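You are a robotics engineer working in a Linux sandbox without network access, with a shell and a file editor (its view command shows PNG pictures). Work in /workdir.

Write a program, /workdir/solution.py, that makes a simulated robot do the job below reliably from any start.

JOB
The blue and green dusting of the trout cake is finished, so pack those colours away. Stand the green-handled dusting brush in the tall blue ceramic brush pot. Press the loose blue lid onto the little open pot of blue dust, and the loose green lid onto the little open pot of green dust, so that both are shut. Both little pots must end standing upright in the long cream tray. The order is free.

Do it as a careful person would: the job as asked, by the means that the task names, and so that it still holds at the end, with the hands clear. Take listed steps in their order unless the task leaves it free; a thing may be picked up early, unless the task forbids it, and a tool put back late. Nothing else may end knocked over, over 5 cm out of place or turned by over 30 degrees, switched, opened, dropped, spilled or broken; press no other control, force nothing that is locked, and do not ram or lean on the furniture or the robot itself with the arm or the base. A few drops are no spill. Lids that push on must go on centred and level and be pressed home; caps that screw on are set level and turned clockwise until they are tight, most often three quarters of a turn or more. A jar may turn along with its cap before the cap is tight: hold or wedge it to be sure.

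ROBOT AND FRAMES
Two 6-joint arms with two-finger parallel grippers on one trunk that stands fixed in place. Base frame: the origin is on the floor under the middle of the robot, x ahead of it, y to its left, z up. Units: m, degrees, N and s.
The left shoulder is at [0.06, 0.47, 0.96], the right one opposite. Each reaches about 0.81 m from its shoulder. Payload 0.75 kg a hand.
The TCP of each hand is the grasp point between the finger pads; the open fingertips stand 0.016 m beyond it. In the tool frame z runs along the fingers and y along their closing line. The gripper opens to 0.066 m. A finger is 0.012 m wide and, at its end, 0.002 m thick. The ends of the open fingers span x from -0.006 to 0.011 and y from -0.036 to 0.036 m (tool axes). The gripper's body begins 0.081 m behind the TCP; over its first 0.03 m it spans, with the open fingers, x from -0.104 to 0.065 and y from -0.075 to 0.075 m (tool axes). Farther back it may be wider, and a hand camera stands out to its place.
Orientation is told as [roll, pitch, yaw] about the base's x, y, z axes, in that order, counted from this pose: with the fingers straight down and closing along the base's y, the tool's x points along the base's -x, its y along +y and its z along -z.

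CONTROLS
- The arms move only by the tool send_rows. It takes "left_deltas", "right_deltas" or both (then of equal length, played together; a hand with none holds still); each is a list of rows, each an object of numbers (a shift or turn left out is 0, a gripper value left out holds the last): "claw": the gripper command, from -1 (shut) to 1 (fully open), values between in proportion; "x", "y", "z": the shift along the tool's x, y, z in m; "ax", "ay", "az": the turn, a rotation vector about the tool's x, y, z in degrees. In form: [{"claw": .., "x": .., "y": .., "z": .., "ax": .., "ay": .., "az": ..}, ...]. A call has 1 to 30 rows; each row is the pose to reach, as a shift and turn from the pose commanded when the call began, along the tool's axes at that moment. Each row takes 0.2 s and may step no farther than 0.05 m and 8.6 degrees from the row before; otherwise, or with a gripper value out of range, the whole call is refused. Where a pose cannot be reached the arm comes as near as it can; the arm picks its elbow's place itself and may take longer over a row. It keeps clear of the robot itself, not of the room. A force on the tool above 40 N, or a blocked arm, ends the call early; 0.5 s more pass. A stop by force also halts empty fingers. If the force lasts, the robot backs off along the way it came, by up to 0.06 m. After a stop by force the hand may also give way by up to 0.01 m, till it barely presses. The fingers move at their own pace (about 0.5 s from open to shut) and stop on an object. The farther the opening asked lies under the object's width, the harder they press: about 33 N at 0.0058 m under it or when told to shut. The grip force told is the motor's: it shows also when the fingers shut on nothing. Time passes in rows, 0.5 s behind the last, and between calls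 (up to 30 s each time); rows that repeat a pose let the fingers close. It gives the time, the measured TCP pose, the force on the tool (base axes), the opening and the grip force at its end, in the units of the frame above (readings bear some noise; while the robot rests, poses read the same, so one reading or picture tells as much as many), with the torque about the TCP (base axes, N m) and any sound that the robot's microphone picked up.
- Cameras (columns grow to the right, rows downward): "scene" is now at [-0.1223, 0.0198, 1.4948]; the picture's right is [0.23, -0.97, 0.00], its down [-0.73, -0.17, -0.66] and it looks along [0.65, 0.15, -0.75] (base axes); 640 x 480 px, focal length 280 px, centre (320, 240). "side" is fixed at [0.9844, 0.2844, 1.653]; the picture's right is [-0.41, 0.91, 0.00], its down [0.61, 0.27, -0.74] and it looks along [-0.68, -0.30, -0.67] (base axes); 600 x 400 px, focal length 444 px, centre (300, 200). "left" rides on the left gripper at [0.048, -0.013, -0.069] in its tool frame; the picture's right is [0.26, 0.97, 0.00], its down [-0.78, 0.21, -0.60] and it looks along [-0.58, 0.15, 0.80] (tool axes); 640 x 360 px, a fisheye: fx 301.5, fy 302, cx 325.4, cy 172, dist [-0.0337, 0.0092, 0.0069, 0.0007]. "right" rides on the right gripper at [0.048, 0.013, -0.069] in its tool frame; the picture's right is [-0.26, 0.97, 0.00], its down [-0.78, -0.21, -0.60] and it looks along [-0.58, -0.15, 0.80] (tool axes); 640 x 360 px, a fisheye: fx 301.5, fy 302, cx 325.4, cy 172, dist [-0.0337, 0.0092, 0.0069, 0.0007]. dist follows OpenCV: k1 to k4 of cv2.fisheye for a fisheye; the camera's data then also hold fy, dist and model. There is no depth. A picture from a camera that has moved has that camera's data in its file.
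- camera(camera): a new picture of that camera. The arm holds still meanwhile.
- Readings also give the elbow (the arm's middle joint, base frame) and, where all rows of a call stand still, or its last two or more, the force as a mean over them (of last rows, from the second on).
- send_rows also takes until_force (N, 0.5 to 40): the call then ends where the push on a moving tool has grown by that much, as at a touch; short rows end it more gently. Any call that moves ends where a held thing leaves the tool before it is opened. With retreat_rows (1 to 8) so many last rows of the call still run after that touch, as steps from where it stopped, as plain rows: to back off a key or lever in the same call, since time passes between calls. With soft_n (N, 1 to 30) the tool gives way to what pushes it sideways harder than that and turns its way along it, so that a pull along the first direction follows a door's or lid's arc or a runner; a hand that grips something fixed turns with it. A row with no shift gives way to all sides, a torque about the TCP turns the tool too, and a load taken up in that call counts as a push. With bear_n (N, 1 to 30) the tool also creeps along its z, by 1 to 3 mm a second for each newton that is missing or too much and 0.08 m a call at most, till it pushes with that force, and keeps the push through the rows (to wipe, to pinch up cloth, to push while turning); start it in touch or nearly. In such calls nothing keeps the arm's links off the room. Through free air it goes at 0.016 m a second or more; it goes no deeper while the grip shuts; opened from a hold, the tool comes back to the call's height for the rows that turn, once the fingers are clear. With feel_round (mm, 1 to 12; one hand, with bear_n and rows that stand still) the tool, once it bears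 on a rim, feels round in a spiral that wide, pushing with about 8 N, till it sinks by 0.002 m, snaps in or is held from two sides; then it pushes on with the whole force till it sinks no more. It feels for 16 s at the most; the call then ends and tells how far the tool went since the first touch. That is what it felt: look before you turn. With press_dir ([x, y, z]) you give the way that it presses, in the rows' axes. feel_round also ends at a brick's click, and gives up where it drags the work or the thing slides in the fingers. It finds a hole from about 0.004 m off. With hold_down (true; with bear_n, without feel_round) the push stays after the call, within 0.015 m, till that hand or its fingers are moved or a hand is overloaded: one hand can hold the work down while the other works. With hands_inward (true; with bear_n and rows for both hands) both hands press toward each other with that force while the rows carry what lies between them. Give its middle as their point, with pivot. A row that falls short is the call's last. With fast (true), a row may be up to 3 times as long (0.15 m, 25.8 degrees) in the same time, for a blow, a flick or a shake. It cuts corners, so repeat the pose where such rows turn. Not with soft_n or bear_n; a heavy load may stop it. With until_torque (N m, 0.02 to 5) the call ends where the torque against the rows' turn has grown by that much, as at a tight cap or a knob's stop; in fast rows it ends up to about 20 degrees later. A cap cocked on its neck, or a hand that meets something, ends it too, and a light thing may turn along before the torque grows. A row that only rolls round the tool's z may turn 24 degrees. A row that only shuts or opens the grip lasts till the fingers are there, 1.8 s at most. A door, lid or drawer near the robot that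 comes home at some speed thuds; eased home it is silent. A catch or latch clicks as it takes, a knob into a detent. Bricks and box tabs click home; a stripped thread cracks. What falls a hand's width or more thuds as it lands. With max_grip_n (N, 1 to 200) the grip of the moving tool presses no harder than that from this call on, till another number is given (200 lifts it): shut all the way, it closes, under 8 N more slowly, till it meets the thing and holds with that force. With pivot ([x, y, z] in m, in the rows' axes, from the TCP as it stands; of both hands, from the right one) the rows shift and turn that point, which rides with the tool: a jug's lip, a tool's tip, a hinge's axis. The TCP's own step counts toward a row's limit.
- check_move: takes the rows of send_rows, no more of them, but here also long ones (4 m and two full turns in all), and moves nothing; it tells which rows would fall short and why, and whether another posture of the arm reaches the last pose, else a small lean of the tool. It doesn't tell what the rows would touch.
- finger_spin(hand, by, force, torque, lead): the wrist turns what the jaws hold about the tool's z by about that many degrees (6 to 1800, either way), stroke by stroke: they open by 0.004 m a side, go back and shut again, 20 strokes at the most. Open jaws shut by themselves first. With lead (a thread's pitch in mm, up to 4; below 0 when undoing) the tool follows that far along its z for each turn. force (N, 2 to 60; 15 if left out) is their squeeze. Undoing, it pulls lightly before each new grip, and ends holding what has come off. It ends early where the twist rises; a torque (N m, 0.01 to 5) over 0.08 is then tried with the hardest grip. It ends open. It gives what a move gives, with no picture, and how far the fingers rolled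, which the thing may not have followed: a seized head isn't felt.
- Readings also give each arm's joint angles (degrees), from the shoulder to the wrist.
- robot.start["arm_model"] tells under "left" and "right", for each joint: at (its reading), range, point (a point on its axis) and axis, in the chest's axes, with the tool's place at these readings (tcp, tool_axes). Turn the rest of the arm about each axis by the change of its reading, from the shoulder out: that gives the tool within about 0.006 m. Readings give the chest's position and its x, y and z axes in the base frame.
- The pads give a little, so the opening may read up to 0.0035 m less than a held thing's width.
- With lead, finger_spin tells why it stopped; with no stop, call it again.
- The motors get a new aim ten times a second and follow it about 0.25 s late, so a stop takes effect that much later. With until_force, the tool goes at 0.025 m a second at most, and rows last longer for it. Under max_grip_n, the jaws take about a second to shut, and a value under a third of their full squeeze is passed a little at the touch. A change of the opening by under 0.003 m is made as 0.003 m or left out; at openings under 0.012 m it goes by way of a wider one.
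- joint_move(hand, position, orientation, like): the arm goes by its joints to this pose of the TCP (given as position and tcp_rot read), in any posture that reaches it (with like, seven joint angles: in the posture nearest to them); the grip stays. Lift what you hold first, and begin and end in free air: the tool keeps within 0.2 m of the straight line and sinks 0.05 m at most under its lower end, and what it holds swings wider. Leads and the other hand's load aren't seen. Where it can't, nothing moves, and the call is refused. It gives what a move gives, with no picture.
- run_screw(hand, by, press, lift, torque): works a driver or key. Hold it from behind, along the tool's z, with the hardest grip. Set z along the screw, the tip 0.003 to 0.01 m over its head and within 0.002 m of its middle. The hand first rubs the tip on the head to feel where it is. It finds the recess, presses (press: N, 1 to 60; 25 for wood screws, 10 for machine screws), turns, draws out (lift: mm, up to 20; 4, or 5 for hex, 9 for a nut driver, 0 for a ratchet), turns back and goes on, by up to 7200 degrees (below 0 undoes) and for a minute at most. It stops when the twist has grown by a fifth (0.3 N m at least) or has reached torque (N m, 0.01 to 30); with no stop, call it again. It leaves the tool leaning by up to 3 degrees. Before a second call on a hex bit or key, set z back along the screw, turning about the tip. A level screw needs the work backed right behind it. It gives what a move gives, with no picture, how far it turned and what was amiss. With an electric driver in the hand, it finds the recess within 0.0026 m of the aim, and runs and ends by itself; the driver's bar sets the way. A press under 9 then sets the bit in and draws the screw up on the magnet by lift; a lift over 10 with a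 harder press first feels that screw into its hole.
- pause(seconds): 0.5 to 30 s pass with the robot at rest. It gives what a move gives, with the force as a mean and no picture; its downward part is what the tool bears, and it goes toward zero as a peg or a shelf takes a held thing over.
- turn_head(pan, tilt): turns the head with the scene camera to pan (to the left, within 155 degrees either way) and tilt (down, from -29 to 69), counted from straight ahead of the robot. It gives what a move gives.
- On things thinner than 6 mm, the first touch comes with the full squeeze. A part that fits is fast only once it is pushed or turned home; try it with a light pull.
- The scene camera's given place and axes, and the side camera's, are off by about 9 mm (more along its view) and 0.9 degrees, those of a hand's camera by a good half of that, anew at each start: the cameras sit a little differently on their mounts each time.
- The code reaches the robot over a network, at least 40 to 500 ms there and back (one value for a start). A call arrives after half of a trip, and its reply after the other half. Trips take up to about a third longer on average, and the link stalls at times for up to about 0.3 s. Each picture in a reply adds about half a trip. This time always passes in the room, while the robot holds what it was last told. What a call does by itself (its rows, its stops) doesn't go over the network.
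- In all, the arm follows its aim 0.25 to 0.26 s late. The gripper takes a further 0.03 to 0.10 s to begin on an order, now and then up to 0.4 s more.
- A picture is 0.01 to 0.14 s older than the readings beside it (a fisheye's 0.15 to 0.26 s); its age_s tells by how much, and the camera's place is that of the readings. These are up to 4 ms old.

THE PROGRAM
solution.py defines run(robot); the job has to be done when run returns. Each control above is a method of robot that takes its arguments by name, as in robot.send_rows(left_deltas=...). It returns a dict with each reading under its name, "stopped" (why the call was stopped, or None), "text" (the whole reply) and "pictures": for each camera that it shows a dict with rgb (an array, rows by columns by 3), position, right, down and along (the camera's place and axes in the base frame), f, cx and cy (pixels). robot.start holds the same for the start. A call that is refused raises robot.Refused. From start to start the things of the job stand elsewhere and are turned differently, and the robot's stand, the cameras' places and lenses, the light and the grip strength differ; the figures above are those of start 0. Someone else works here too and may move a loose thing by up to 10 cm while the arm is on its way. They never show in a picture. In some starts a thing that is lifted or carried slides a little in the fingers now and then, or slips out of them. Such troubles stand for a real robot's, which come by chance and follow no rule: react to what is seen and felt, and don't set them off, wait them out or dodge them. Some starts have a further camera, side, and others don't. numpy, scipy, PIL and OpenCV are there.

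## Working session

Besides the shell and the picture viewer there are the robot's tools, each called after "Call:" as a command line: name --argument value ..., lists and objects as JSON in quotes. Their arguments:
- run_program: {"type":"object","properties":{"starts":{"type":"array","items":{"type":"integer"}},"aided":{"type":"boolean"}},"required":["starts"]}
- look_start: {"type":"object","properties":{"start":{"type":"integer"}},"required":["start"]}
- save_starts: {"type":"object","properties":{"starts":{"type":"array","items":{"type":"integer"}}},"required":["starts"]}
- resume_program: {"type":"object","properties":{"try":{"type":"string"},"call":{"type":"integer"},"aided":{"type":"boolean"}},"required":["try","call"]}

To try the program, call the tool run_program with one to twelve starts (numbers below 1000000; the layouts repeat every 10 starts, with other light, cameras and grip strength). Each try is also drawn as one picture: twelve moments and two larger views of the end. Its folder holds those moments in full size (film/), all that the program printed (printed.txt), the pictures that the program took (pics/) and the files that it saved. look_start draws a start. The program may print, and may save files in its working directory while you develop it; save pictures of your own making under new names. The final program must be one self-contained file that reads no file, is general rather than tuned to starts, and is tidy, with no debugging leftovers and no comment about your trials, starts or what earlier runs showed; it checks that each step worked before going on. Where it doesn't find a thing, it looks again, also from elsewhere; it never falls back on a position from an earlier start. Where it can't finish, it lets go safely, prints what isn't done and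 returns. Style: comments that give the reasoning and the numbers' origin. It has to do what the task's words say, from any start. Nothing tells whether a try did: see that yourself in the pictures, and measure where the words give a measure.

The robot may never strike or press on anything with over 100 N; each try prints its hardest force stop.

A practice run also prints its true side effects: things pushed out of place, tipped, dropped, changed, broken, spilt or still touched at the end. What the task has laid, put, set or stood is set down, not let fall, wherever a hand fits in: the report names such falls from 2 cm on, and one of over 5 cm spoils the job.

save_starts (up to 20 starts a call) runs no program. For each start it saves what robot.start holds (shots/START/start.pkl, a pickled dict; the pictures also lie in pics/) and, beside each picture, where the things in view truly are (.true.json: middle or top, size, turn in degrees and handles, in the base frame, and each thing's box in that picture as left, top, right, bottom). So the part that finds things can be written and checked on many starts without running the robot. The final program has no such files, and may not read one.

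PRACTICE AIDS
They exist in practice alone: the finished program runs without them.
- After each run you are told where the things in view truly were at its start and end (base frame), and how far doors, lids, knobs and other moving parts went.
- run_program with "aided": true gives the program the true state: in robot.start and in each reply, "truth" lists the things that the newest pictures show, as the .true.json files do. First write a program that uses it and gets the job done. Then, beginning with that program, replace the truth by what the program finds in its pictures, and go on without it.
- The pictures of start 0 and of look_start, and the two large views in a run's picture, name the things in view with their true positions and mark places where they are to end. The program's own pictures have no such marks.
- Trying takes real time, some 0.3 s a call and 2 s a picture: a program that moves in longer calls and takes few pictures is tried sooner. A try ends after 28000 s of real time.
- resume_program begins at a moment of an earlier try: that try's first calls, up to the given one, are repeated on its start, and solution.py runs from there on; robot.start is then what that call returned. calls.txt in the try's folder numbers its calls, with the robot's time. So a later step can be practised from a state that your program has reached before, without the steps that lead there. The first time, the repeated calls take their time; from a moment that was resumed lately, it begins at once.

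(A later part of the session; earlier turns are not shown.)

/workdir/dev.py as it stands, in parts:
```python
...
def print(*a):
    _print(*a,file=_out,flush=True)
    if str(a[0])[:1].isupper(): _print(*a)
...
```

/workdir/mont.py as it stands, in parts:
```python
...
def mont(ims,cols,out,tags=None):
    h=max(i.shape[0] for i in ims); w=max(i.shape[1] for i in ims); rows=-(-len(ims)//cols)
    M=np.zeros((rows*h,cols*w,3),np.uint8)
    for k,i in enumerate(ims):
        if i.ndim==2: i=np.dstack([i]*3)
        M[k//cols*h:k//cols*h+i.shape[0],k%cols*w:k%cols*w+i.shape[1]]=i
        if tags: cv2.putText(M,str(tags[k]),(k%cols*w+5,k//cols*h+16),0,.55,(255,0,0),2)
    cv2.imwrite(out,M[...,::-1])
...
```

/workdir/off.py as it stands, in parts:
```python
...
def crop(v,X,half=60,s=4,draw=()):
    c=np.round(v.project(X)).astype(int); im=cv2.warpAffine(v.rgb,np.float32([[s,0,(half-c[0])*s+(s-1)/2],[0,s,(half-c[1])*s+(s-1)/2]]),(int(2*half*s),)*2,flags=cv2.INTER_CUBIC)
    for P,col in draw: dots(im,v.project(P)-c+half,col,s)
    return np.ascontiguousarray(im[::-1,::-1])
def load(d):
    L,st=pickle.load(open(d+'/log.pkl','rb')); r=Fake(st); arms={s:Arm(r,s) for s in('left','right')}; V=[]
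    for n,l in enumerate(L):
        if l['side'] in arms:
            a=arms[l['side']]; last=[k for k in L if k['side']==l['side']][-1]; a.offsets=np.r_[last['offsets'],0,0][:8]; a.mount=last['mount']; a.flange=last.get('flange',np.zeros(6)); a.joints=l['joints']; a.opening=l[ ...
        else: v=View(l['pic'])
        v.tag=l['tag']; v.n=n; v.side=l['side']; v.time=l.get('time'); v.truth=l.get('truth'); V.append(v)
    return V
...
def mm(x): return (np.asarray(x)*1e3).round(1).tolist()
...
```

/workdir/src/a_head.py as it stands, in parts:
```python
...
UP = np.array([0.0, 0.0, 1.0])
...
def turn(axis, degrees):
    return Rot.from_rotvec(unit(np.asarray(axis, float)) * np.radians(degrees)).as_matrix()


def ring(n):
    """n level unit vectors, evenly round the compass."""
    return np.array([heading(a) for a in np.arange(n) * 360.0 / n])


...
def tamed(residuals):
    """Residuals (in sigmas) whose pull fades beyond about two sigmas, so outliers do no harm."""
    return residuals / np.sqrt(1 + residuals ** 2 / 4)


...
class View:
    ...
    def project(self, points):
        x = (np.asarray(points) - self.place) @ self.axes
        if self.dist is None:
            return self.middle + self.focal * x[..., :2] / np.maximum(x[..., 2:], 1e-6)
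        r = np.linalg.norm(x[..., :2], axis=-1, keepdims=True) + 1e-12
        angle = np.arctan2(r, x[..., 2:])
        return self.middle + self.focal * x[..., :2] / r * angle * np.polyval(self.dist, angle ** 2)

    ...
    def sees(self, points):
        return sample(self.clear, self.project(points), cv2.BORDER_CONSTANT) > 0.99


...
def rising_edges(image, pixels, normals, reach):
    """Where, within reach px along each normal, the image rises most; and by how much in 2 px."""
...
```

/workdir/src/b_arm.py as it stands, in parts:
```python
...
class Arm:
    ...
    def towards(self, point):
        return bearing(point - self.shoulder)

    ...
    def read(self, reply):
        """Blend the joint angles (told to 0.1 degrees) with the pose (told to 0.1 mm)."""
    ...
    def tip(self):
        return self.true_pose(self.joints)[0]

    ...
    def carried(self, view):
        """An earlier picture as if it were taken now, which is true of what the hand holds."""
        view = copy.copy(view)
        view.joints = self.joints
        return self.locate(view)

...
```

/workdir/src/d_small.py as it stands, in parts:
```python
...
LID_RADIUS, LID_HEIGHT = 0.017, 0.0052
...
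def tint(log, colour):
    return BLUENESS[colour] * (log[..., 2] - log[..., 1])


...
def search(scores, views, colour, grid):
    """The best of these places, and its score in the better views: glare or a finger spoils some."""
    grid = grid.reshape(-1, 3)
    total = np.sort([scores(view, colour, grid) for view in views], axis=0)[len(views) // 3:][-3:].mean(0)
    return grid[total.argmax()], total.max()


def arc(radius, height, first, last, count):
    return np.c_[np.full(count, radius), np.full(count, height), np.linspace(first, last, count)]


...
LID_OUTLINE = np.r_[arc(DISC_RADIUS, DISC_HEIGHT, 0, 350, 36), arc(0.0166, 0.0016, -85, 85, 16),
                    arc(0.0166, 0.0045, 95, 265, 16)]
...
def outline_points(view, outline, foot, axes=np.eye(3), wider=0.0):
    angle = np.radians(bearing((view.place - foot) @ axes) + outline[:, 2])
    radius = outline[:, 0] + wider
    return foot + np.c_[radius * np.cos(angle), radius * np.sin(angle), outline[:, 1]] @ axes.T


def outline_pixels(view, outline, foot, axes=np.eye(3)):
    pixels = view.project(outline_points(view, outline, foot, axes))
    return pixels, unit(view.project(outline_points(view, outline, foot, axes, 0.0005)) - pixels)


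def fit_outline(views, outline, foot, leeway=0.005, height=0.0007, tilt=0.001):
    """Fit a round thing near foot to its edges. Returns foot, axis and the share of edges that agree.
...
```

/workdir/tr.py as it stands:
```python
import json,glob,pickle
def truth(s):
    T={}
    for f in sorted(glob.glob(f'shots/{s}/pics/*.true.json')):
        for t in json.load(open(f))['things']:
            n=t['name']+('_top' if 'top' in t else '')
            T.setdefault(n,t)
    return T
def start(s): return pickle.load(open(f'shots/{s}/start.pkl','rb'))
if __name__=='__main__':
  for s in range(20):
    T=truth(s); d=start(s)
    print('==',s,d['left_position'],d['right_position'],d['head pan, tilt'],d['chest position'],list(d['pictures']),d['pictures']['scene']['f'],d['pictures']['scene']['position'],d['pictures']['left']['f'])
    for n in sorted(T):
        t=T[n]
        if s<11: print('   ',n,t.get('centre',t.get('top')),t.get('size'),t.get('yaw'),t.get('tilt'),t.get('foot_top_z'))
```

```bash
cd /workdir; cut -c1-200 runs/019_start22/dev.txt | grep -v -e touch -e '^grip' -e '^down' | head -120
```

```text
head jar [354.0, -708.0, 900.0] 0.38
head blue [600.0, -546.0, 948.0] 0.72
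head green [570.0, -456.0, 948.0] 0.6
top 0.9077362791835518 right [ 0.  -0.4  0.3  0.6  0.  -3.2 -0.   0.1] [0.2 2.5 1.8 0.4 0.1 0.3]
board [593.0, -309.0, 955.7] 110.5 0.42
board [592.0, -309.0, 955.7] 110.5 0.39
jar [316.0, -695.0, 907.7] 0.88 view 6
tray [549.0, -621.0, 921.7] 111.0 0.65 view 6
  spot the blue open pot 0.2 [561.0, -541.0, 955.7] 0.81
  spot the green open pot 0.2 [533.0, -457.0, 955.7] 0.7
  spot the blue lid 0.2 [589.0, -499.0, 955.7] 0.89
  spot the green lid 0.2 [485.0, -419.0, 955.7] 0.95
== shut green 61.2
  spot the green open pot 0.03 [537.0, -453.0, 955.7] 0.72
  fit the green open pot [534.2, -456.0, 957.4] 0.94 view 21
  spot the green lid 0.03 [485.0, -421.0, 955.7] 0.99
  fit the green lid [485.7, -420.1, 955.4] 0.84 view 24
plan [0.0155, 0.0, 20.5, 1.6989, 10.0, 0.0095, 0.007] [534.2, -456.0, 982.2]
take the green lid [0.4, 0.2, 0.0] 0.85 view 27
held [0.2, -0.3, 0.8] 0.59 view 28
held [0.4, 0.0, 0.6] [-0.024  0.012  1.   ] 0.68 view 29
  spot the green open pot 0.03 [542.2, -454.0, 955.7] 0.71
  fit the green open pot [536.9, -456.1, 957.3] 0.93 view 29
over [0.1, 0.0, 0.0] 0.87 view 31
seat t 115.7 [0.4, 0.5, 0.2] D [0.1, -0.2, -0.1, -0.2, -0.0, -0.0] F [3.0, -1.0, 7.0] w 0.0326 33.5
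     TRUE lid-pot [1.0, -0.0, 15.0] 0 pot [0.538, -0.458, 0.969] 0 0.7
push rise 26.5 t 117.7 [0.6, 0.4, -0.1] D [0.1, 0.1, -0.3, -0.1, 0.1, 0.1] F [-9.0, -0.0, 3.0] w 0.0326 33.2
     TRUE lid-pot [1.0, -0.0, 14.0] 0 pot [0.538, -0.458, 0.969] 0 0.8
press 8 t 119.7 [0.6, -0.3, -0.4] D [0.1, 0.5, -0.1, -0.0, 0.3, 0.1] F [-0.0, -0.0, 9.0] w 0.0326 33.2
press 14 t 121.7 [0.4, -0.3, -0.8] D [0.0, 1.1, 0.2, 0.0, 0.4, 0.1] F [-2.0, -1.0, 13.0] w 0.0326 32.9
press 20 t 123.7 [-0.3, -0.3, -1.6] D [0.0, 1.5, 0.6, 0.0, 0.2, 0.1] F [6.0, -0.0, 22.0] w 0.0326 33.4 heard: snap
== stow green 129.4
board [525.0, -861.0, 955.7] 5.0 0.22
board [528.0, -927.0, 955.7] 0.25 0.13
tray [549.0, -621.0, 921.7] 111.0 0.41 view 32
  spot the green shut pot 0.03 [561.0, -462.1, 907.7] 0.39
  fit the green shut pot [554.2, -459.0, 909.0] 0.33 view 35
  spot the green shut pot 0.15 [443.0, -462.1, 907.7] 0.39
  spot the green shut pot 0.03 [449.0, -464.1, 907.7] 0.35
  fit the green shut pot [449.6, -468.0, 907.9] 0.38 view 41
  spot the green shut pot 0.3 [321.0, -544.1, 907.7] 0.35
  spot the green shut pot 0.03 [317.0, -558.1, 907.7] 0.35
  fit the green shut pot [311.5, -562.7, 903.8] 0.35 view 47
TROUBLE the green shut pot was not found
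== stow green 203.7
board [525.0, -861.0, 955.7] 5.0 0.22
board [528.0, -927.0, 955.7] 0.25 0.14
tray [549.0, -621.0, 921.7] 111.0 0.39 view 50
  spot the green shut pot 0.03 [557.0, -464.1, 907.7] 0.38
  fit the green shut pot [551.1, -456.8, 910.9] 0.34 view 53
  spot the green shut pot 0.15 [441.0, -458.1, 907.7] 0.38
  spot the green shut pot 0.03 [415.0, -442.1, 907.7] 0.34
  fit the green shut pot [411.6, -443.7, 906.0] 0.35 view 59
  spot the green shut pot 0.3 [321.0, -558.1, 907.7] 0.34
  spot the green shut pot 0.03 [311.0, -548.1, 907.7] 0.36
  fit the green shut pot [307.7, -540.5, 905.0] 0.3 view 65
TROUBLE the green shut pot was not found
== shut blue 280.0
  spot the blue open pot 0.03 [591.0, -557.0, 907.7] 0.56
  fit the blue open pot [597.6, -564.5, 909.0] 0.39 view 68
  spot the blue open pot 0.15 [619.0, -521.0, 907.7] 0.57
  spot the blue open pot 0.03 [617.0, -521.0, 907.7] 0.25
  fit the blue open pot [612.9, -515.0, 907.2] 0.18 view 74
  spot the blue open pot 0.3 [693.0, -527.0, 907.7] 0.4
  spot the blue open pot 0.03 [673.0, -497.0, 907.7] 0.11
  fit the blue open pot [670.0, -494.4, 906.4] 0.27 view 80
TROUBLE the blue open pot was not found
== shut blue 341.3
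  spot the blue open pot 0.03 [561.0, -541.0, 910.7] 0.07
  fit the blue open pot [553.6, -548.9, 909.9] 0.2 view 83
  spot the blue open pot 0.15 [679.0, -573.0, 907.7] 0.3
  spot the blue open pot 0.03 [677.0, -573.0, 907.7] 0.46
  fit the blue open pot [682.3, -570.9, 908.3] 0.2 view 89
  spot the blue open pot 0.3 [343.0, -731.0, 907.7] 0.36
  spot the blue open pot 0.03 [353.0, -749.0, 955.7] 0.41
  fit the blue open pot [348.6, -749.7, 955.9] 0.17 view 95
TROUBLE the blue open pot was not found
== stow blue 400.9
board [525.0, -861.0, 955.7] 5.0 0.22
board [528.0, -927.0, 955.7] 0.25 0.13
tray [525.0, -636.0, 921.7] 130.0 0.14 view 98
board [517.0, -877.0, 955.7] 7.5 0.23
board [266.0, -944.0, 955.7] 2.75 0.11
tray [483.0, -846.0, 921.7] 91.0 0.17 view 101
board [597.0, -301.0, 955.7] 125.0 0.32
board [597.0, -296.0, 955.7] 124.75 0.3
tray [549.0, -621.0, 921.7] 111.0 0.56 view 104
  spot the blue open pot 0.03 [531.0, -527.0, 955.7] 0.07
  fit the blue open pot [524.9, -534.6, 956.6] 0.14 view 107
  spot the blue open pot 0.15 [635.0, -483.0, 955.7] 0.46
  spot the blue open pot 0.03 [639.0, -483.0, 955.7] 0.52
  fit the blue open pot [641.3, -478.1, 953.7] 0.51 view 113
plan [0.0249, 0.0, -0.7931, -12.5348, 19.0, 0.01, 0.01] [512.6, -570.7, 929.7]
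take the blue open pot [-0.5, 0.5, 0.0] 0.57 view 116
TROUBLE the blue open pot is not between the fingers
== stow blue 491.5
board [525.0, -861.0, 955.7] 5.0 0.23
board [528.0, -927.0, 955.7] 0.25 0.14
tray [312.0, -423.0, 921.7] 133.0 0.14 view 117
board [517.0, -877.0, 955.7] 7.0 0.23
board [263.0, -944.0, 955.7] 2.5 0.11
tray [483.0, -846.0, 921.7] 92.0 0.17 view 120
board [597.0, -301.0, 955.7] 125.0 0.32
board [597.0, -296.0, 955.7] 124.75 0.3
tray [549.0, -621.0, 921.7] 111.0 0.54 view 123
  spot the blue open pot 0.03 [639.3, -484.1, 955.7] 0.55
  fit the blue open pot [641.5, -477.8, 954.1] 0.49 view 126
plan [0.0249, 0.0, -0.7614, -12.5348, 19.0, 0.01, 0.01] [512.6, -570.7, 929.7]
take the blue open pot [-1.1, -0.1, -0.0] 0.53 view 129
TROUBLE the blue open pot is not between the fingers
== stand_brush 560.8
jar [316.0, -696.0, 907.7] 0.77 view 130
in jar [np.int64(0), np.int64(0), np.int64(0)] view 130
brush [320.2, -652.5, 912.7] 89.0 0.95
brush [318.2, -654.5, 912.7] 89.0 0.93 view 133
     q [  9. -10. 130. -32.  69. 117.]
     TRUE {'name': 'dusting brush', 'centre': [0.321, -0.557, 0.932], 'size': [0.021, 0.02, 0.205], 'yaw': -1.0, 'tilt': 92, 'foot_top_z': [0.917, 0.946]} [0.316, -0.694, 0.959]
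     q [-61.   8.  75.  45. 118.  77.]
     TRUE {'name': 'dusting brush', 'centre': [0.324, -0.685, 1.122], 'size': [0.021, 0.02, 0.205], 'yaw': -31.0, 'tilt': 169, 'foot_top_z': [1.02, 1.225]} [0.315, -0.694, 0.959]
in t 619.5 [-1.2, -0.2, 1.5] D [-0.1, 0.2, 0.1, 0.0, -0.2, -0.2] F [2.0, -4.0, 11.0] w 0.0096 32.8
```

```bash
cd /workdir && for s in 20 21 23; do echo $s; grep -e '^seat' -e '^push' -e '^press' -e 'TRUE lid' -e '^over' -e TROU runs/019_start$s/dev.txt | sed 's/ D \[[^]]*\]//' | cut -c1-130; done
```

```text
20
over [0.2, 0.1, 0.0] 0.94 view 31
seat t 129.3 [0.1, -0.0, 3.4] F [-7.0, 2.0, 3.0] w 0.0324 32.9
     TRUE lid-pot [0.9, 0.4, 17.0] 1 pot [0.585, 0.278, 0.96] 1 0.9
push rise 28.8 t 131.4 [0.1, -0.0, 3.4] F [-3.0, 1.0, 5.0] w 0.0324 33.1
     TRUE lid-pot [0.9, 0.4, 17.0] 1 pot [0.585, 0.278, 0.96] 1 0.9
TROUBLE the left arm was stopped: stopped in row 7 (left hand): the held thing left the tool; the commanded pose is now the measur
over [0.0, 0.2, 0.0] 0.94 view 49
seat t 211.3 [-0.6, 0.6, 0.0] F [0.0, -1.0, 6.0] w 0.0324 32.8
     TRUE lid-pot [0.0, 0.0, 15.0] 0 pot [0.585, 0.279, 0.96] 0 1.1
push rise 26.0 t 213.4 [-0.9, 0.6, -0.1] F [-3.0, 1.0, 6.0] w 0.0324 32.7
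     TRUE lid-pot [0.0, 0.0, 15.0] 0 pot [0.585, 0.279, 0.96] 0 1.0
press 8 t 215.5 [0.7, 0.3, -0.2] F [6.0, -2.0, 13.0] w 0.0324 33.4
press 14 t 217.6 [-0.0, 0.2, -0.4] F [4.0, -2.0, 17.0] w 0.0324 33.1
press 20 t 219.7 [-0.7, -0.3, -0.6] F [0.0, -0.0, 20.0] w 0.0324 33.5
press 25 t 221.9 [-0.8, -0.3, -1.8] F [13.0, -6.0, 31.0] w 0.0324 32.4 heard: snap
TROUBLE the green shut pot is not where it was
     TRUE lid-pot [0.0, 0.0, 13.0] 0 pot [0.494, 0.182, 0.916] 0 0.9
over [-1.4, -0.3, 0.0] 0.78 view 79
seat t 372.8 [-0.2, -0.4, 0.6] F [-15.0, 7.0, -1.0] w 0.0324 33.0
     TRUE lid-pot [-0.5, 0.9, 15.0] 0 pot [0.622, 0.191, 0.96] 0 0.9
push rise 25.9 t 375.0 [-0.3, -0.3, 0.5] F [1.0, -1.0, 8.0] w 0.0324 33.1
     TRUE lid-pot [-0.5, 0.9, 15.0] 0 pot [0.622, 0.191, 0.96] 0 0.9
press 8 t 377.1 [-0.1, 0.0, -0.2] F [-5.0, 3.0, 8.0] w 0.0324 33.3
press 14 t 379.2 [-0.4, 0.2, -0.4] F [2.0, -1.0, 15.0] w 0.0324 32.8
press 20 t 381.3 [-1.5, -1.0, -1.4] F [4.0, -2.0, 20.0] w 0.0324 32.6 heard: snap
     TRUE lid-pot [0.0, 0.0, 14.0] 1 pot [0.499, 0.128, 0.916] 0 0.8
21
over [0.1, 0.3, 0.0] 0.96 view 31
seat t 121.4 [2.0, -0.9, 2.2] F [10.0, -4.0, 13.0] w 0.0324 33.3
     TRUE lid-pot [1.6, -1.6, 17.0] 0 pot [0.561, 0.312, 0.966] 0 1.9
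push rise 28.4 t 123.5 [2.0, -0.9, 2.2] F [-4.0, 1.0, 6.0] w 0.0324 33.0
     TRUE lid-pot [1.6, -1.6, 17.0] 0 pot [0.561, 0.312, 0.966] 0 1.9
over [0.0, -0.0, 0.0] 0.91 view 34
seat t 134.7 [0.1, -0.8, 1.5] F [-12.0, 3.0, -2.0] w 0.0322 32.1
     TRUE lid-pot [0.0, 0.0, 16.0] 0 pot [0.561, 0.311, 0.966] 0 1.8
push rise 26.2 t 136.7 [0.3, -1.1, 0.0] F [-16.0, 5.0, -2.0] w 0.0322 32.5
     TRUE lid-pot [0.0, 0.0, 14.0] 0 pot [0.561, 0.311, 0.966] 0 1.7
press 8 t 138.8 [0.2, 0.4, -0.1] F [-0.0, 0.0, 9.0] w 0.0322 32.0
press 14 t 140.8 [0.3, 0.5, -0.5] F [-8.0, 3.0, 11.0] w 0.0322 31.7
press 20 t 142.8 [-0.6, 0.4, -1.2] F [-2.0, 1.0, 18.0] w 0.0322 31.3 heard: snap
     TRUE lid-pot [0.0, 0.0, 13.0] 0 pot [0.624, 0.111, 0.922] 0 1.6
over [-1.4, -0.0, -0.0] 0.72 view 57
seat t 250.7 [-0.5, -0.0, 0.8] F [0.0, -1.0, 5.0] w 0.0321 32.8
     TRUE lid-pot [0.9, 0.4, 15.0] 1 pot [0.606, 0.232, 0.966] 0 1.5
push rise 25.8 t 252.7 [-0.2, 0.0, 0.4] F [5.0, -2.0, 7.0] w 0.0321 32.7
     TRUE lid-pot [0.9, 0.4, 14.0] 1 pot [0.606, 0.232, 0.966] 0 1.6
press 8 t 254.7 [-0.4, -0.3, 0.1] F [-4.0, 1.0, 8.0] w 0.0321 33.0
press 14 t 256.8 [-0.4, -0.6, -0.1] F [5.0, -3.0, 18.0] w 0.0321 32.6
press 20 t 258.8 [-1.7, -0.9, -1.4] F [1.0, -1.0, 20.0] w 0.0321 32.6 heard: snap
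     TRUE lid-pot [0.0, 0.0, 13.0] 0 pot [0.643, 0.161, 0.922] 0 1.4
23
over [0.1, -0.1, 0.0] 0.9 view 31
seat t 129.6 [0.8, -0.0, -0.3] F [6.0, -3.0, 8.0] w 0.0324 30.7
     TRUE lid-pot [-1.3, 0.6, 14.0] 0 pot [0.601, 0.244, 0.963] 0 0.9
push rise 25.7 t 131.7 [0.9, 0.3, -0.5] F [6.0, -2.0, 11.0] w 0.0324 30.8
     TRUE lid-pot [-0.4, 0.9, 14.0] 0 pot [0.601, 0.244, 0.963] 0 1.0
press 8 t 133.8 [-0.3, 0.1, -0.1] F [-2.0, 0.0, 10.0] w 0.0324 30.9
press 14 t 135.9 [-0.3, 0.1, -0.3] F [7.0, -3.0, 19.0] w 0.0324 30.7
press 20 t 138.0 [-0.9, -0.3, -1.4] F [0.0, -1.0, 20.0] w 0.0324 30.8 heard: snap
     TRUE lid-pot [0.0, 0.0, 13.0] 0 pot [0.551, 0.064, 0.919] 0 0.6
over [8.9, 3.3, -0.0] 0.64 view 54
seat t 248.3 [-0.1, 0.1, 3.7] F [-20.0, 9.0, -1.0] w 0.0324 30.9
     TRUE lid-pot [7.6, 0.5, 17.0] 0 pot [0.64, 0.159, 0.963] 0 1.6
push rise 28.4 t 250.4 [0.2, 0.1, 3.7] F [4.0, -2.0, 10.0] w 0.0324 31.1
     TRUE lid-pot [6.7, 0.1, 17.0] 0 pot [0.641, 0.159, 0.963] 0 1.7
over [-1.1, -0.1, -0.0] 0.6 view 57
seat t 262.4 [0.8, 0.9, 1.5] F [-11.0, 5.0, 1.0] w 0.0324 31.1
     TRUE lid-pot [0.0, 0.0, 15.0] 4 pot [0.642, 0.159, 0.963] 0 1.9
push rise 26.2 t 264.5 [1.3, 0.7, 1.1] F [1.0, -1.0, 8.0] w 0.0324 31.0
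     TRUE lid-pot [0.5, -0.9, 14.0] 1 pot [0.643, 0.159, 0.963] 1 2.0
press 8 t 266.6 [-0.1, 0.2, -0.5] F [-4.0, 2.0, 9.0] w 0.0324 31.2
press 14 t 268.6 [-0.8, -0.2, -1.5] F [-1.0, 0.0, 15.0] w 0.0324 30.6 heard: snap
     TRUE lid-pot [0.0, 0.0, 13.0] 1 pot [0.534, 0.114, 0.919] 1 1.5
```

```bash
cd /workdir && sed -n '/== shut blue/,/== stow/p' runs/019_start23/dev.txt | sed 's/ D \[[^]]*\]//' | cut -c1-130 | head -32; sed -n '/TROUBLE the left/,/^over/p;/== stow green/,/^set/p' runs/019_start20/dev.txt | sed 's/ D \[[^]]*\]//' | cut -c1-130; cat mont.py; cat > v1.py <<'E'
from off import *
V=load('runs/019_start23'); ims=[]
import re
for n in (52,53,54,57):
    v=V[n]; foot=np.array(FOOT if 0 else [0,0,0.])
E
```

```text
== shut blue 201.7
  spot the blue open pot 0.03 [650.0, 166.0, 948.3] 0.8
  fit the blue open pot [642.1, 169.0, 950.5] 0.96 view 44
  spot the blue lid 0.03 [664.0, 218.0, 948.3] 0.86
  fit the blue lid [663.4, 217.2, 949.6] 0.95 view 47
plan [0.0107, 0.0, -22.7163, -27.3239, 43.0, 0.008, 0.007] [642.1, 169.0, 975.3]
take the blue lid [0.6, 0.1, 0.0] 0.79 view 50
   touch [0.5, -0.6, 1.3] 1.0
down t 234.3 [0.7, -0.3, 1.3] F [-3.0, 1.0, 4.0] w 0.0425 0.0
grip t 235.8 [0.0, 0.0, 0.0] F [2.0, -1.0, 6.0] w 0.0324 31.8
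held [0.7, 0.1, 1.1] 0.4 view 51
held [2.2, 0.0, -0.6] [-0.048  0.018  0.999] 0.74 view 52
  spot the blue open pot 0.03 [646.1, 167.0, 948.3] 0.81
  fit the blue open pot [642.7, 169.0, 949.7] 0.93 view 52
over [8.9, 3.3, -0.0] 0.64 view 54
seat t 248.3 [-0.1, 0.1, 3.7] F [-20.0, 9.0, -1.0] w 0.0324 30.9
     TRUE lid-pot [7.6, 0.5, 17.0] 0 pot [0.64, 0.159, 0.963] 0 1.6
push rise 28.4 t 250.4 [0.2, 0.1, 3.7] F [4.0, -2.0, 10.0] w 0.0324 31.1
     TRUE lid-pot [6.7, 0.1, 17.0] 0 pot [0.641, 0.159, 0.963] 0 1.7
held [1.8, -0.2, 0.3] [-0.04   0.019  0.999] 0.8 view 55
  spot the blue open pot 0.03 [650.2, 167.9, 948.3] 0.81
  fit the blue open pot [648.4, 169.4, 949.8] 0.94 view 55
over [-1.1, -0.1, -0.0] 0.6 view 57
seat t 262.4 [0.8, 0.9, 1.5] F [-11.0, 5.0, 1.0] w 0.0324 31.1
     TRUE lid-pot [0.0, 0.0, 15.0] 4 pot [0.642, 0.159, 0.963] 0 1.9
push rise 26.2 t 264.5 [1.3, 0.7, 1.1] F [1.0, -1.0, 8.0] w 0.0324 31.0
     TRUE lid-pot [0.5, -0.9, 14.0] 1 pot [0.643, 0.159, 0.963] 1 2.0
press 8 t 266.6 [-0.1, 0.2, -0.5] F [-4.0, 2.0, 9.0] w 0.0324 31.2
press 14 t 268.6 [-0.8, -0.2, -1.5] F [-1.0, 0.0, 15.0] w 0.0324 30.6 heard: snap
== stow blue 274.5
TROUBLE the left arm was stopped: stopped in row 7 (left hand): the held thing left the tool; the commanded pose is now the measur
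== shut green 143.2
  spot the green open pot 0.03 [582.5, 256.7, 943.9] 0.69
  fit the green open pot [579.5, 257.0, 944.9] 0.93 view 33
  spot the green lid 0.03 [527.4, 319.2, 943.9] 0.07
  fit the green lid [536.8, 319.1, 945.6] 0.36 view 36
  spot the green lid 0.15 [553.4, 233.2, 943.9] 0.53
  spot the green lid 0.03 [551.4, 233.2, 943.9] 0.97
  fit the green lid [552.5, 232.2, 943.3] 0.86 view 42
plan [0.0122, 0.0, 14.2272, -22.2982, 16.0, 0.0068, 0.007] [579.5, 257.0, 969.7]
take the green lid [0.3, 0.1, -0.0] 0.82 view 45
   touch [0.7, -0.8, 0.7] 1.0
down t 194.6 [0.9, -0.4, 0.7] F [6.0, -4.0, 8.0] w 0.0433 0.0
grip t 196.1 [0.0, 0.0, 0.0] F [-4.0, 2.0, 5.0] w 0.0324 32.9
held [-0.1, -0.2, 0.8] 0.67 view 46
held [-0.1, -0.1, 0.9] [-0.028  0.003  1.   ] 0.66 view 47
  spot the green open pot 0.03 [581.5, 257.0, 943.9] 0.71
  fit the green open pot [580.4, 256.8, 944.5] 0.97 view 47
over [0.0, 0.2, 0.0] 0.94 view 49
== stow green 227.8
board [632.0, 405.0, 943.9] 113.5 0.42
board [628.0, 405.0, 943.9] 113.5 0.35
tray [504.0, 144.0, 909.9] 93.5 0.48 view 50
  spot the green shut pot 0.03 [578.5, 257.0, 943.9] 0.71
  fit the green shut pot [579.8, 257.4, 943.5] 0.73 view 53
plan [0.0224, 0.0, -22.2437, -35.7284, 13.0, 0.01, 0.01] [486.8, 163.0, 917.9]
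take the green shut pot [-3.5, -0.2, -0.0] 0.52 view 56
TROUBLE the green shut pot is not where it was
== stow green 264.1
board [632.0, 408.0, 943.9] 113.0 0.42
board [628.0, 408.0, 943.9] 113.5 0.36
tray [504.0, 144.0, 909.9] 93.5 0.47 view 57
  spot the green shut pot 0.03 [577.8, 257.4, 943.9] 0.72
  fit the green shut pot [580.1, 257.4, 943.1] 0.78 view 60
plan [0.0224, 0.0, -22.2314, -35.7284, 13.0, 0.01, 0.01] [486.8, 163.0, 917.9]
take the green shut pot [-1.4, 0.1, -0.0] 0.71 view 63
down t 297.8 [-0.7, -0.3, 21.0] F [3.0, -2.0, 7.0] w 0.0429 0.0
grip t 299.3 [0.0, 0.0, 0.0] F [7.0, -3.0, 9.0] w 0.0324 33.0
held [4.2, -0.2, 20.2] 0.7 view 64
held [4.2, -0.3, 20.2] [-0.006  0.01   1.   ] 0.47 view 65
   touch [-0.3, 0.9, 0.1] 1.0
   touch [-0.2, 0.7, 0.1] 2.8
set t 310.2 [-0.6, 0.4, 0.1] F [-10.0, 8.0, 3.0] w 0.0324 33.0
import sys,pickle,cv2,numpy as np
def mont(ims,cols,out,tags=None):
    h=max(i.shape[0] for i in ims); w=max(i.shape[1] for i in ims); rows=-(-len(ims)//cols)
    M=np.zeros((rows*h,cols*w,3),np.uint8)
    for k,i in enumerate(ims):
        if i.ndim==2: i=np.dstack([i]*3)
        M[k//cols*h:k//cols*h+i.shape[0],k%cols*w:k%cols*w+i.shape[1]]=i
        if tags: cv2.putText(M,str(tags[k]),(k%cols*w+5,k//cols*h+16),0,.55,(255,0,0),2)
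    cv2.imwrite(out,M[...,::-1])
if __name__=='__main__':
    L=pickle.load(open(sys.argv[1]+'/log.pkl','rb'))
    idx=eval(sys.argv[2]) if len(sys.argv)>2 else range(len(L))
    mont([L[i]['pic']['rgb'] for i in idx],3,'pics/m.png',[f"{i} {L[i]['tag']}" for i in idx])
```

```bash
cd /workdir && cat > h1.py <<'E'
from off import *
def TT(v):
    return {t['name']:t for t in (v.truth if isinstance(v.truth,list) else v.truth['things']) if 'centre' in t}
def behind(v,held):
    v=copy.copy(v); v.clear=v.clear.copy(); rim=v.tip+v.tool@held+ring(24)*(LID_RADIUS+.0012)
    cv2.fillConvexPoly(v.clear,cv2.convexHull(np.round(v.project(np.r_[rim,rim+UP*LID_HEIGHT])).astype(np.int32)),0); return v
import re
def cases(d):
    V=load(d); txt=open(d+'/dev.txt').read()
    for part in re.split(r'== ',txt):
        if not part.startswith('shut'): continue
        col=part.split()[1]; m=re.findall(r'fit the \w+ lid (\[.*?\]) [\d.]+ view (\d+)',part); t=re.search(r'take .* view (\d+)',part)
        if not t: continue
        lid=np.array(eval(m[-1][0]))/1e3; n=int(t.group(1))
        for p,k in re.findall(r'fit the \w+ open pot (\[.*?\]) [\d.]+ view (\d+)',part[t.end():]):
            yield V,col,lid,n,np.array(eval(p))/1e3,int(k)
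if __name__=='__main__':
  ims=[]
  for d in sys.argv[1:]:
    for V,col,lid,n,pot,k in cases(d):
        g=V[n+1]; h=V[k+2]; a=h.arm; R=turn(UP,a.towards(pot)); T=TT(h)
        if col+' pot lid' not in T or col+' dust pot' not in T: print('no truth'); continue
        true=(np.array(T[col+' pot lid']['centre'])-T[col+' dust pot']['centre'])@R
        prior=(lid-g.tip)@g.tool*[1,0,1]
        a.joints=h.joints; f,ax,sh=fit_outline([a.carried(v) for v in V[k:k+2]],LID_OUTLINE,h.tip+h.tool@prior,.004,.0005,.05)
        f2,ax2,sh2=fit_outline([a.carried(v) for v in V[k:k+2]],LID_OUTLINE,h.tip+h.tool@prior,.004,.0001,.05)
        e=lambda f:mm(((f-pot)@R-true)[:2])
        print(d[-4:],col,'lean',round(np.degrees(np.arccos(-h.tool[2,2]))),'prior',mm(prior),'err prior',e(h.tip+h.tool@prior),'fit',e(f),'fit2',e(f2),mm((f-h.tip)@h.tool))
        for v in (V[k],h): ims.append(crop(v,v.tip+v.tool@prior,75,2.5,[(outline_points(v,LID_OUTLINE,v.tip+v.tool@prior),(255,0,0))]))
  mont(ims[:16],4,'pics/m.png')
E
python3 h1.py runs/019_start2{3,1,0,2}
```

```text
rt23 green lean 24 prior [2.7, 0.0, 0.6] err prior [-2.4, 0.6] fit [-0.2, 0.2] fit2 [0.5, 0.7] [0.7, -0.4, 1.3]
rt23 blue lean 45 prior [1.3, 0.0, 0.5] err prior [-0.7, -0.5] fit [-3.0, -1.9] fit2 [-3.5, -2.0] [3.2, -1.5, -0.8]
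rt23 blue lean 45 prior [1.3, 0.0, 0.5] err prior [-1.5, 0.6] fit [-2.4, -0.3] fit2 [-4.4, -1.0] [2.4, -0.9, 0.4]
rt21 green lean 13 prior [2.5, 0.0, 0.0] err prior [-3.9, 0.4] fit [-0.5, 0.1] fit2 [-0.3, 0.1] [-0.9, -0.3, 0.9]
rt21 green lean 12 prior [2.5, 0.0, 0.0] err prior [-3.5, -0.0] fit [0.0, -0.3] fit2 [0.1, -0.3] [-1.0, -0.3, 0.7]
rt21 blue lean 42 prior [1.0, -0.0, 1.3] err prior [-1.1, -0.3] fit [-1.1, -0.8] fit2 [-2.2, -1.1] [1.5, -0.6, 1.7]
rt20 green lean 18 prior [1.7, 0.0, 0.0] err prior [-2.6, -0.3] fit [-1.1, -0.7] fit2 [-1.2, -0.7] [0.3, -0.4, 0.7]
rt20 green lean 18 prior [0.9, 0.0, 0.5] err prior [-1.1, 0.1] fit [-0.2, -0.3] fit2 [-0.3, -0.3] [0.1, -0.4, 0.9]
rt20 blue lean 42 prior [1.3, -0.0, 1.1] err prior [-1.0, 0.1] fit [-2.7, -0.7] fit2 [-4.4, -1.2] [3.0, -0.8, 0.4]
rt22 green lean 12 prior [2.3, 0.0, 0.4] err prior [-2.4, 0.2] fit [-0.6, 0.1] fit2 [-0.5, 0.1] [0.5, -0.1, 0.6]
```

View /workdir/pics/m.png

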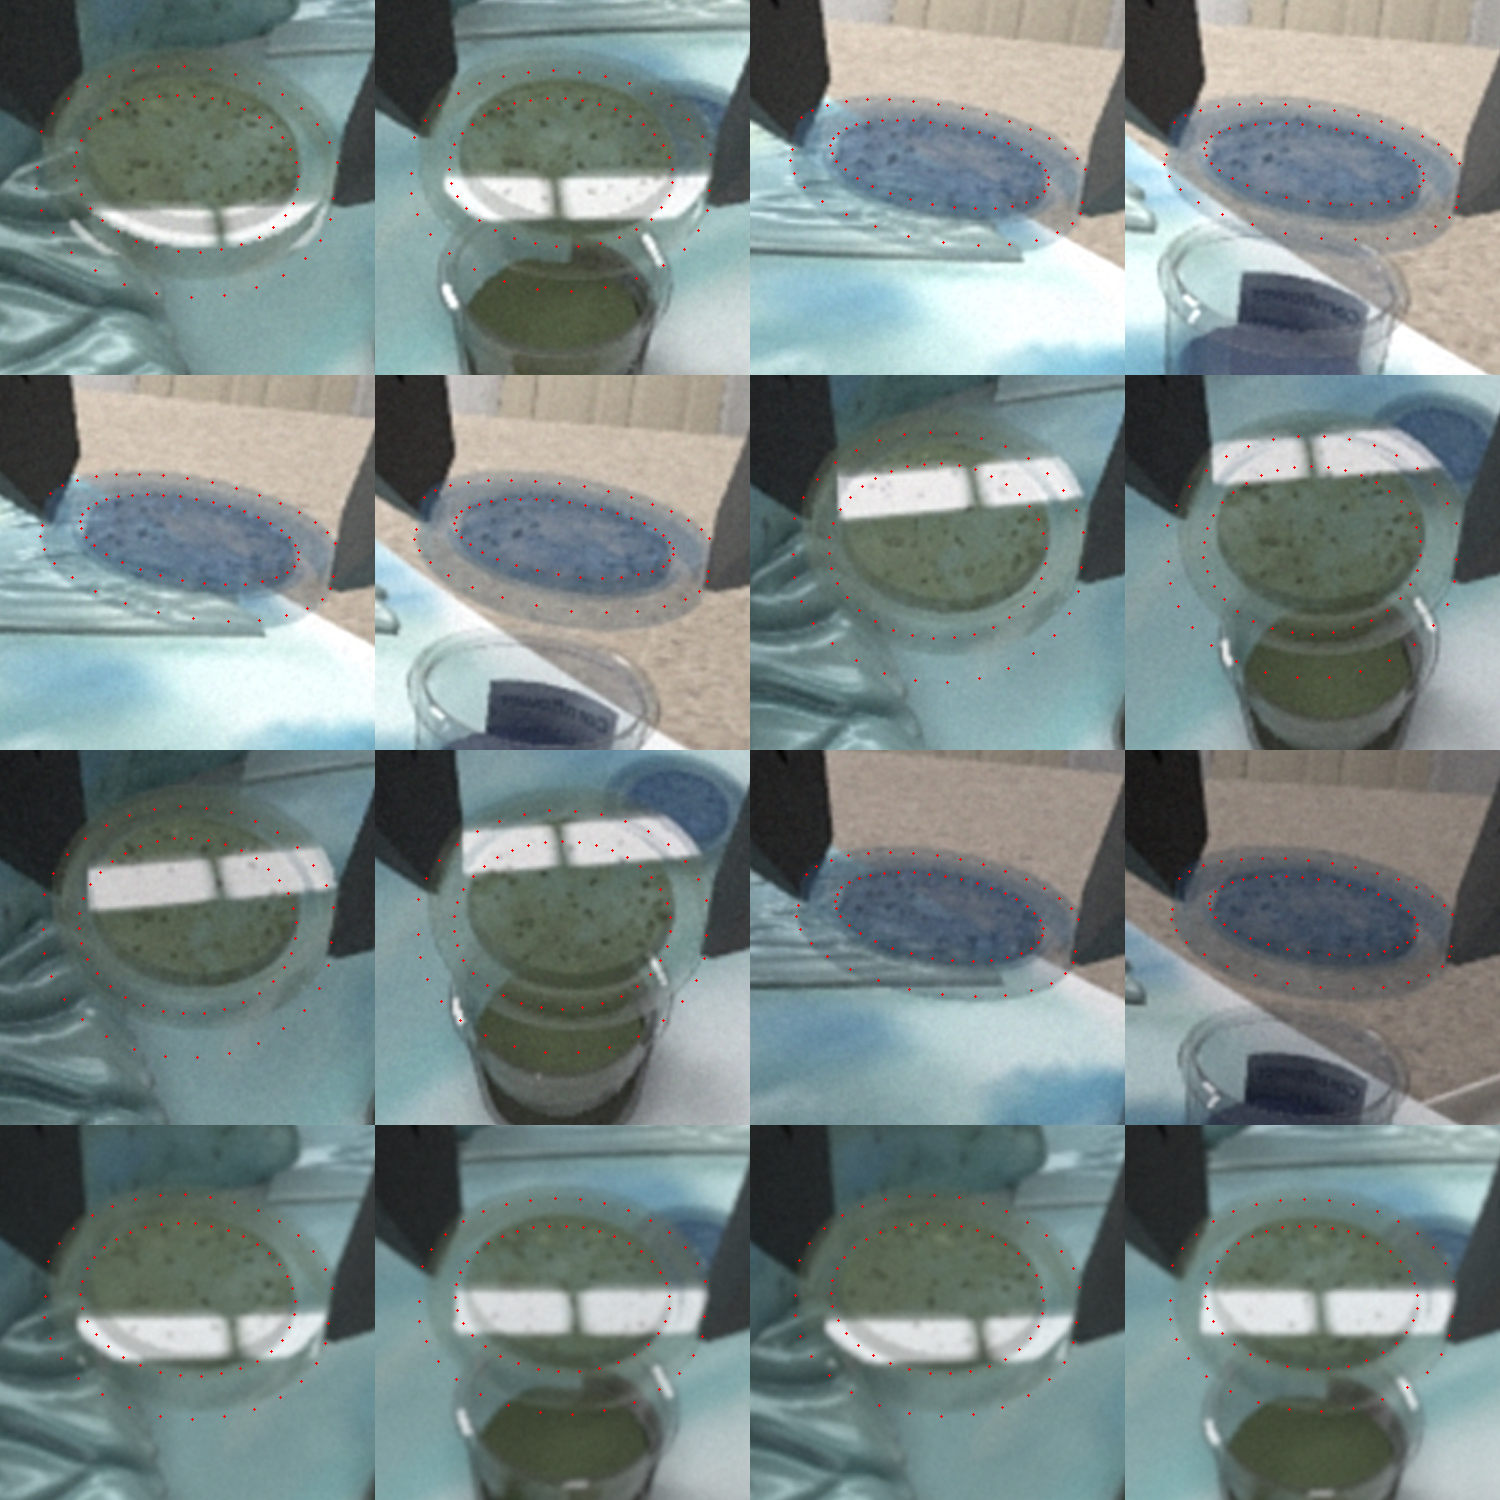

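```bash
cd /workdir && cat > h2.py <<'E'
from h1 import *
C=[];ims=[];seen=set()
for d in sys.argv[1:]:
    for V,col,lid,n,pot,k in cases(d):
        if (d,n) in seen: continue
        seen.add((d,n)); g=V[n+1]; a=g.arm; a.joints=g.joints
        z=g.tip[2]; f0,_,_=fit_outline(V[n-3:n+1],LID_OUTLINE,lid,.002,.002)
        f1,_,_=fit_outline([g],LID_OUTLINE,lid,.005,.0002)
        C.append((col,V[n-3:n+1],f0,z)); C.append((col,[g]+[a.carried(v) for v in V[k:k+2]],f1,z)); print(d[-3:],col,'touch-vision',mm(z-f0[2]))
        ims.append(crop(g,g.tip,125,1.5))
mont(ims[:8],4,'pics/m.png')
def OL(p):
    p=p/1e3; return np.r_[arc(p[0],p[1],-85,85,18),arc(p[0],p[2],95,265,18),arc(p[3],p[4],-80,80,16),arc(p[3],p[5],100,260,16)]
p=np.array([12.3,3.3,3.3,16.6,1.6,4.5]); F=np.array([c[2] for c in C])*1e3
K=float(os.environ.get('K',0))
for it,reach in enumerate((3,2.5,2,2)):
    obs=[]
    for (col,vs,_,z),f in zip(C,F):
        o=[]
        for v in vs:
            px,nr=outline_pixels(v,OL(p),f/1e3); e,r=rising_edges(v.log.mean(2)-K*tint(v.log,col),px,nr,reach); o.append((e,nr,(r>.04)&v.sees(outline_points(v,OL(p),f/1e3))))
        obs.append(o)
    def res(x,raw=False):
        p=x[:6];F=x[6:].reshape(-1,3); R=[]
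        for (col,vs,_,z),f,o in zip(C,F,obs):
            for v,(e,nr,g) in zip(vs,o): R.append(np.where(g,((v.project(outline_points(v,OL(p),f/1e3))-e)*nr).sum(1),np.nan))
        R=np.array(R)
        if raw: return R
        return np.r_[tamed(np.nan_to_num(R).ravel()/.5)/3,(F[:,2]-[c[3]*1e3 for c in C])/.4]
    x=least_squares(res,np.r_[p,F.ravel()],max_nfev=8).x; p=x[:6];F=x[6:].reshape(-1,3); R=res(x,True)
    print(p.round(2),[ (round(np.nanmedian(abs(R[:,a:b])),2),round(np.mean(abs(R[:,a:b])<1),2)) for a,b in((0,18),(18,36),(36,52),(52,68))])
print((F[:,2]-[c[3]*1e3 for c in C]).round(1).reshape(-1,2).T)
E
python3 h2.py runs/019_start2{3,1,0,2} | sed 's/np.float64//g'; K=1 python3 h2.py runs/019_start2{3,1,0,2} | tail -3| sed 's/np.float64//g'
```

```text
t23 green touch-vision 1.0
t23 blue touch-vision 1.0
t21 green touch-vision 0.2
t21 blue touch-vision 1.1
t20 green touch-vision 0.3
t20 green touch-vision 0.7
t20 blue touch-vision 1.3
t22 green touch-vision 0.6
[11.88  1.87  3.46 16.46  1.37  4.2 ] [((0.41), (0.75)), ((0.44), (0.68)), ((0.71), (0.52)), ((0.61), (0.49))]
[11.84  1.95  3.48 16.37  1.2   4.44] [((0.35), (0.84)), ((0.48), (0.63)), ((0.66), (0.54)), ((0.61), (0.47))]
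[11.79  1.88  3.57 16.3   1.06  4.81] [((0.37), (0.85)), ((0.41), (0.7)), ((0.58), (0.61)), ((0.5), (0.57))]
[11.76  1.8   3.55 16.12  0.58  4.88] [((0.37), (0.84)), ((0.38), (0.7)), ((0.58), (0.61)), ((0.47), (0.59))]
[[-0.2 -0.4  0.2 -0.2  0.1 -0.  -0.7  0.1]
 [ 0.  -0.2  0.5 -0.1  0.2  0.2 -0.3  0.7]]
[11.72  1.69  3.54 16.04  0.46  4.91] [((0.39), (0.86)), ((0.37), (0.75)), ((0.63), (0.62)), ((0.47), (0.62))]
[[-0.2 -0.4  0.3 -0.2  0.2 -0.  -0.7  0.1]
 [-0.  -0.3  0.5 -0.1  0.2  0.2 -0.3  0.8]]
```

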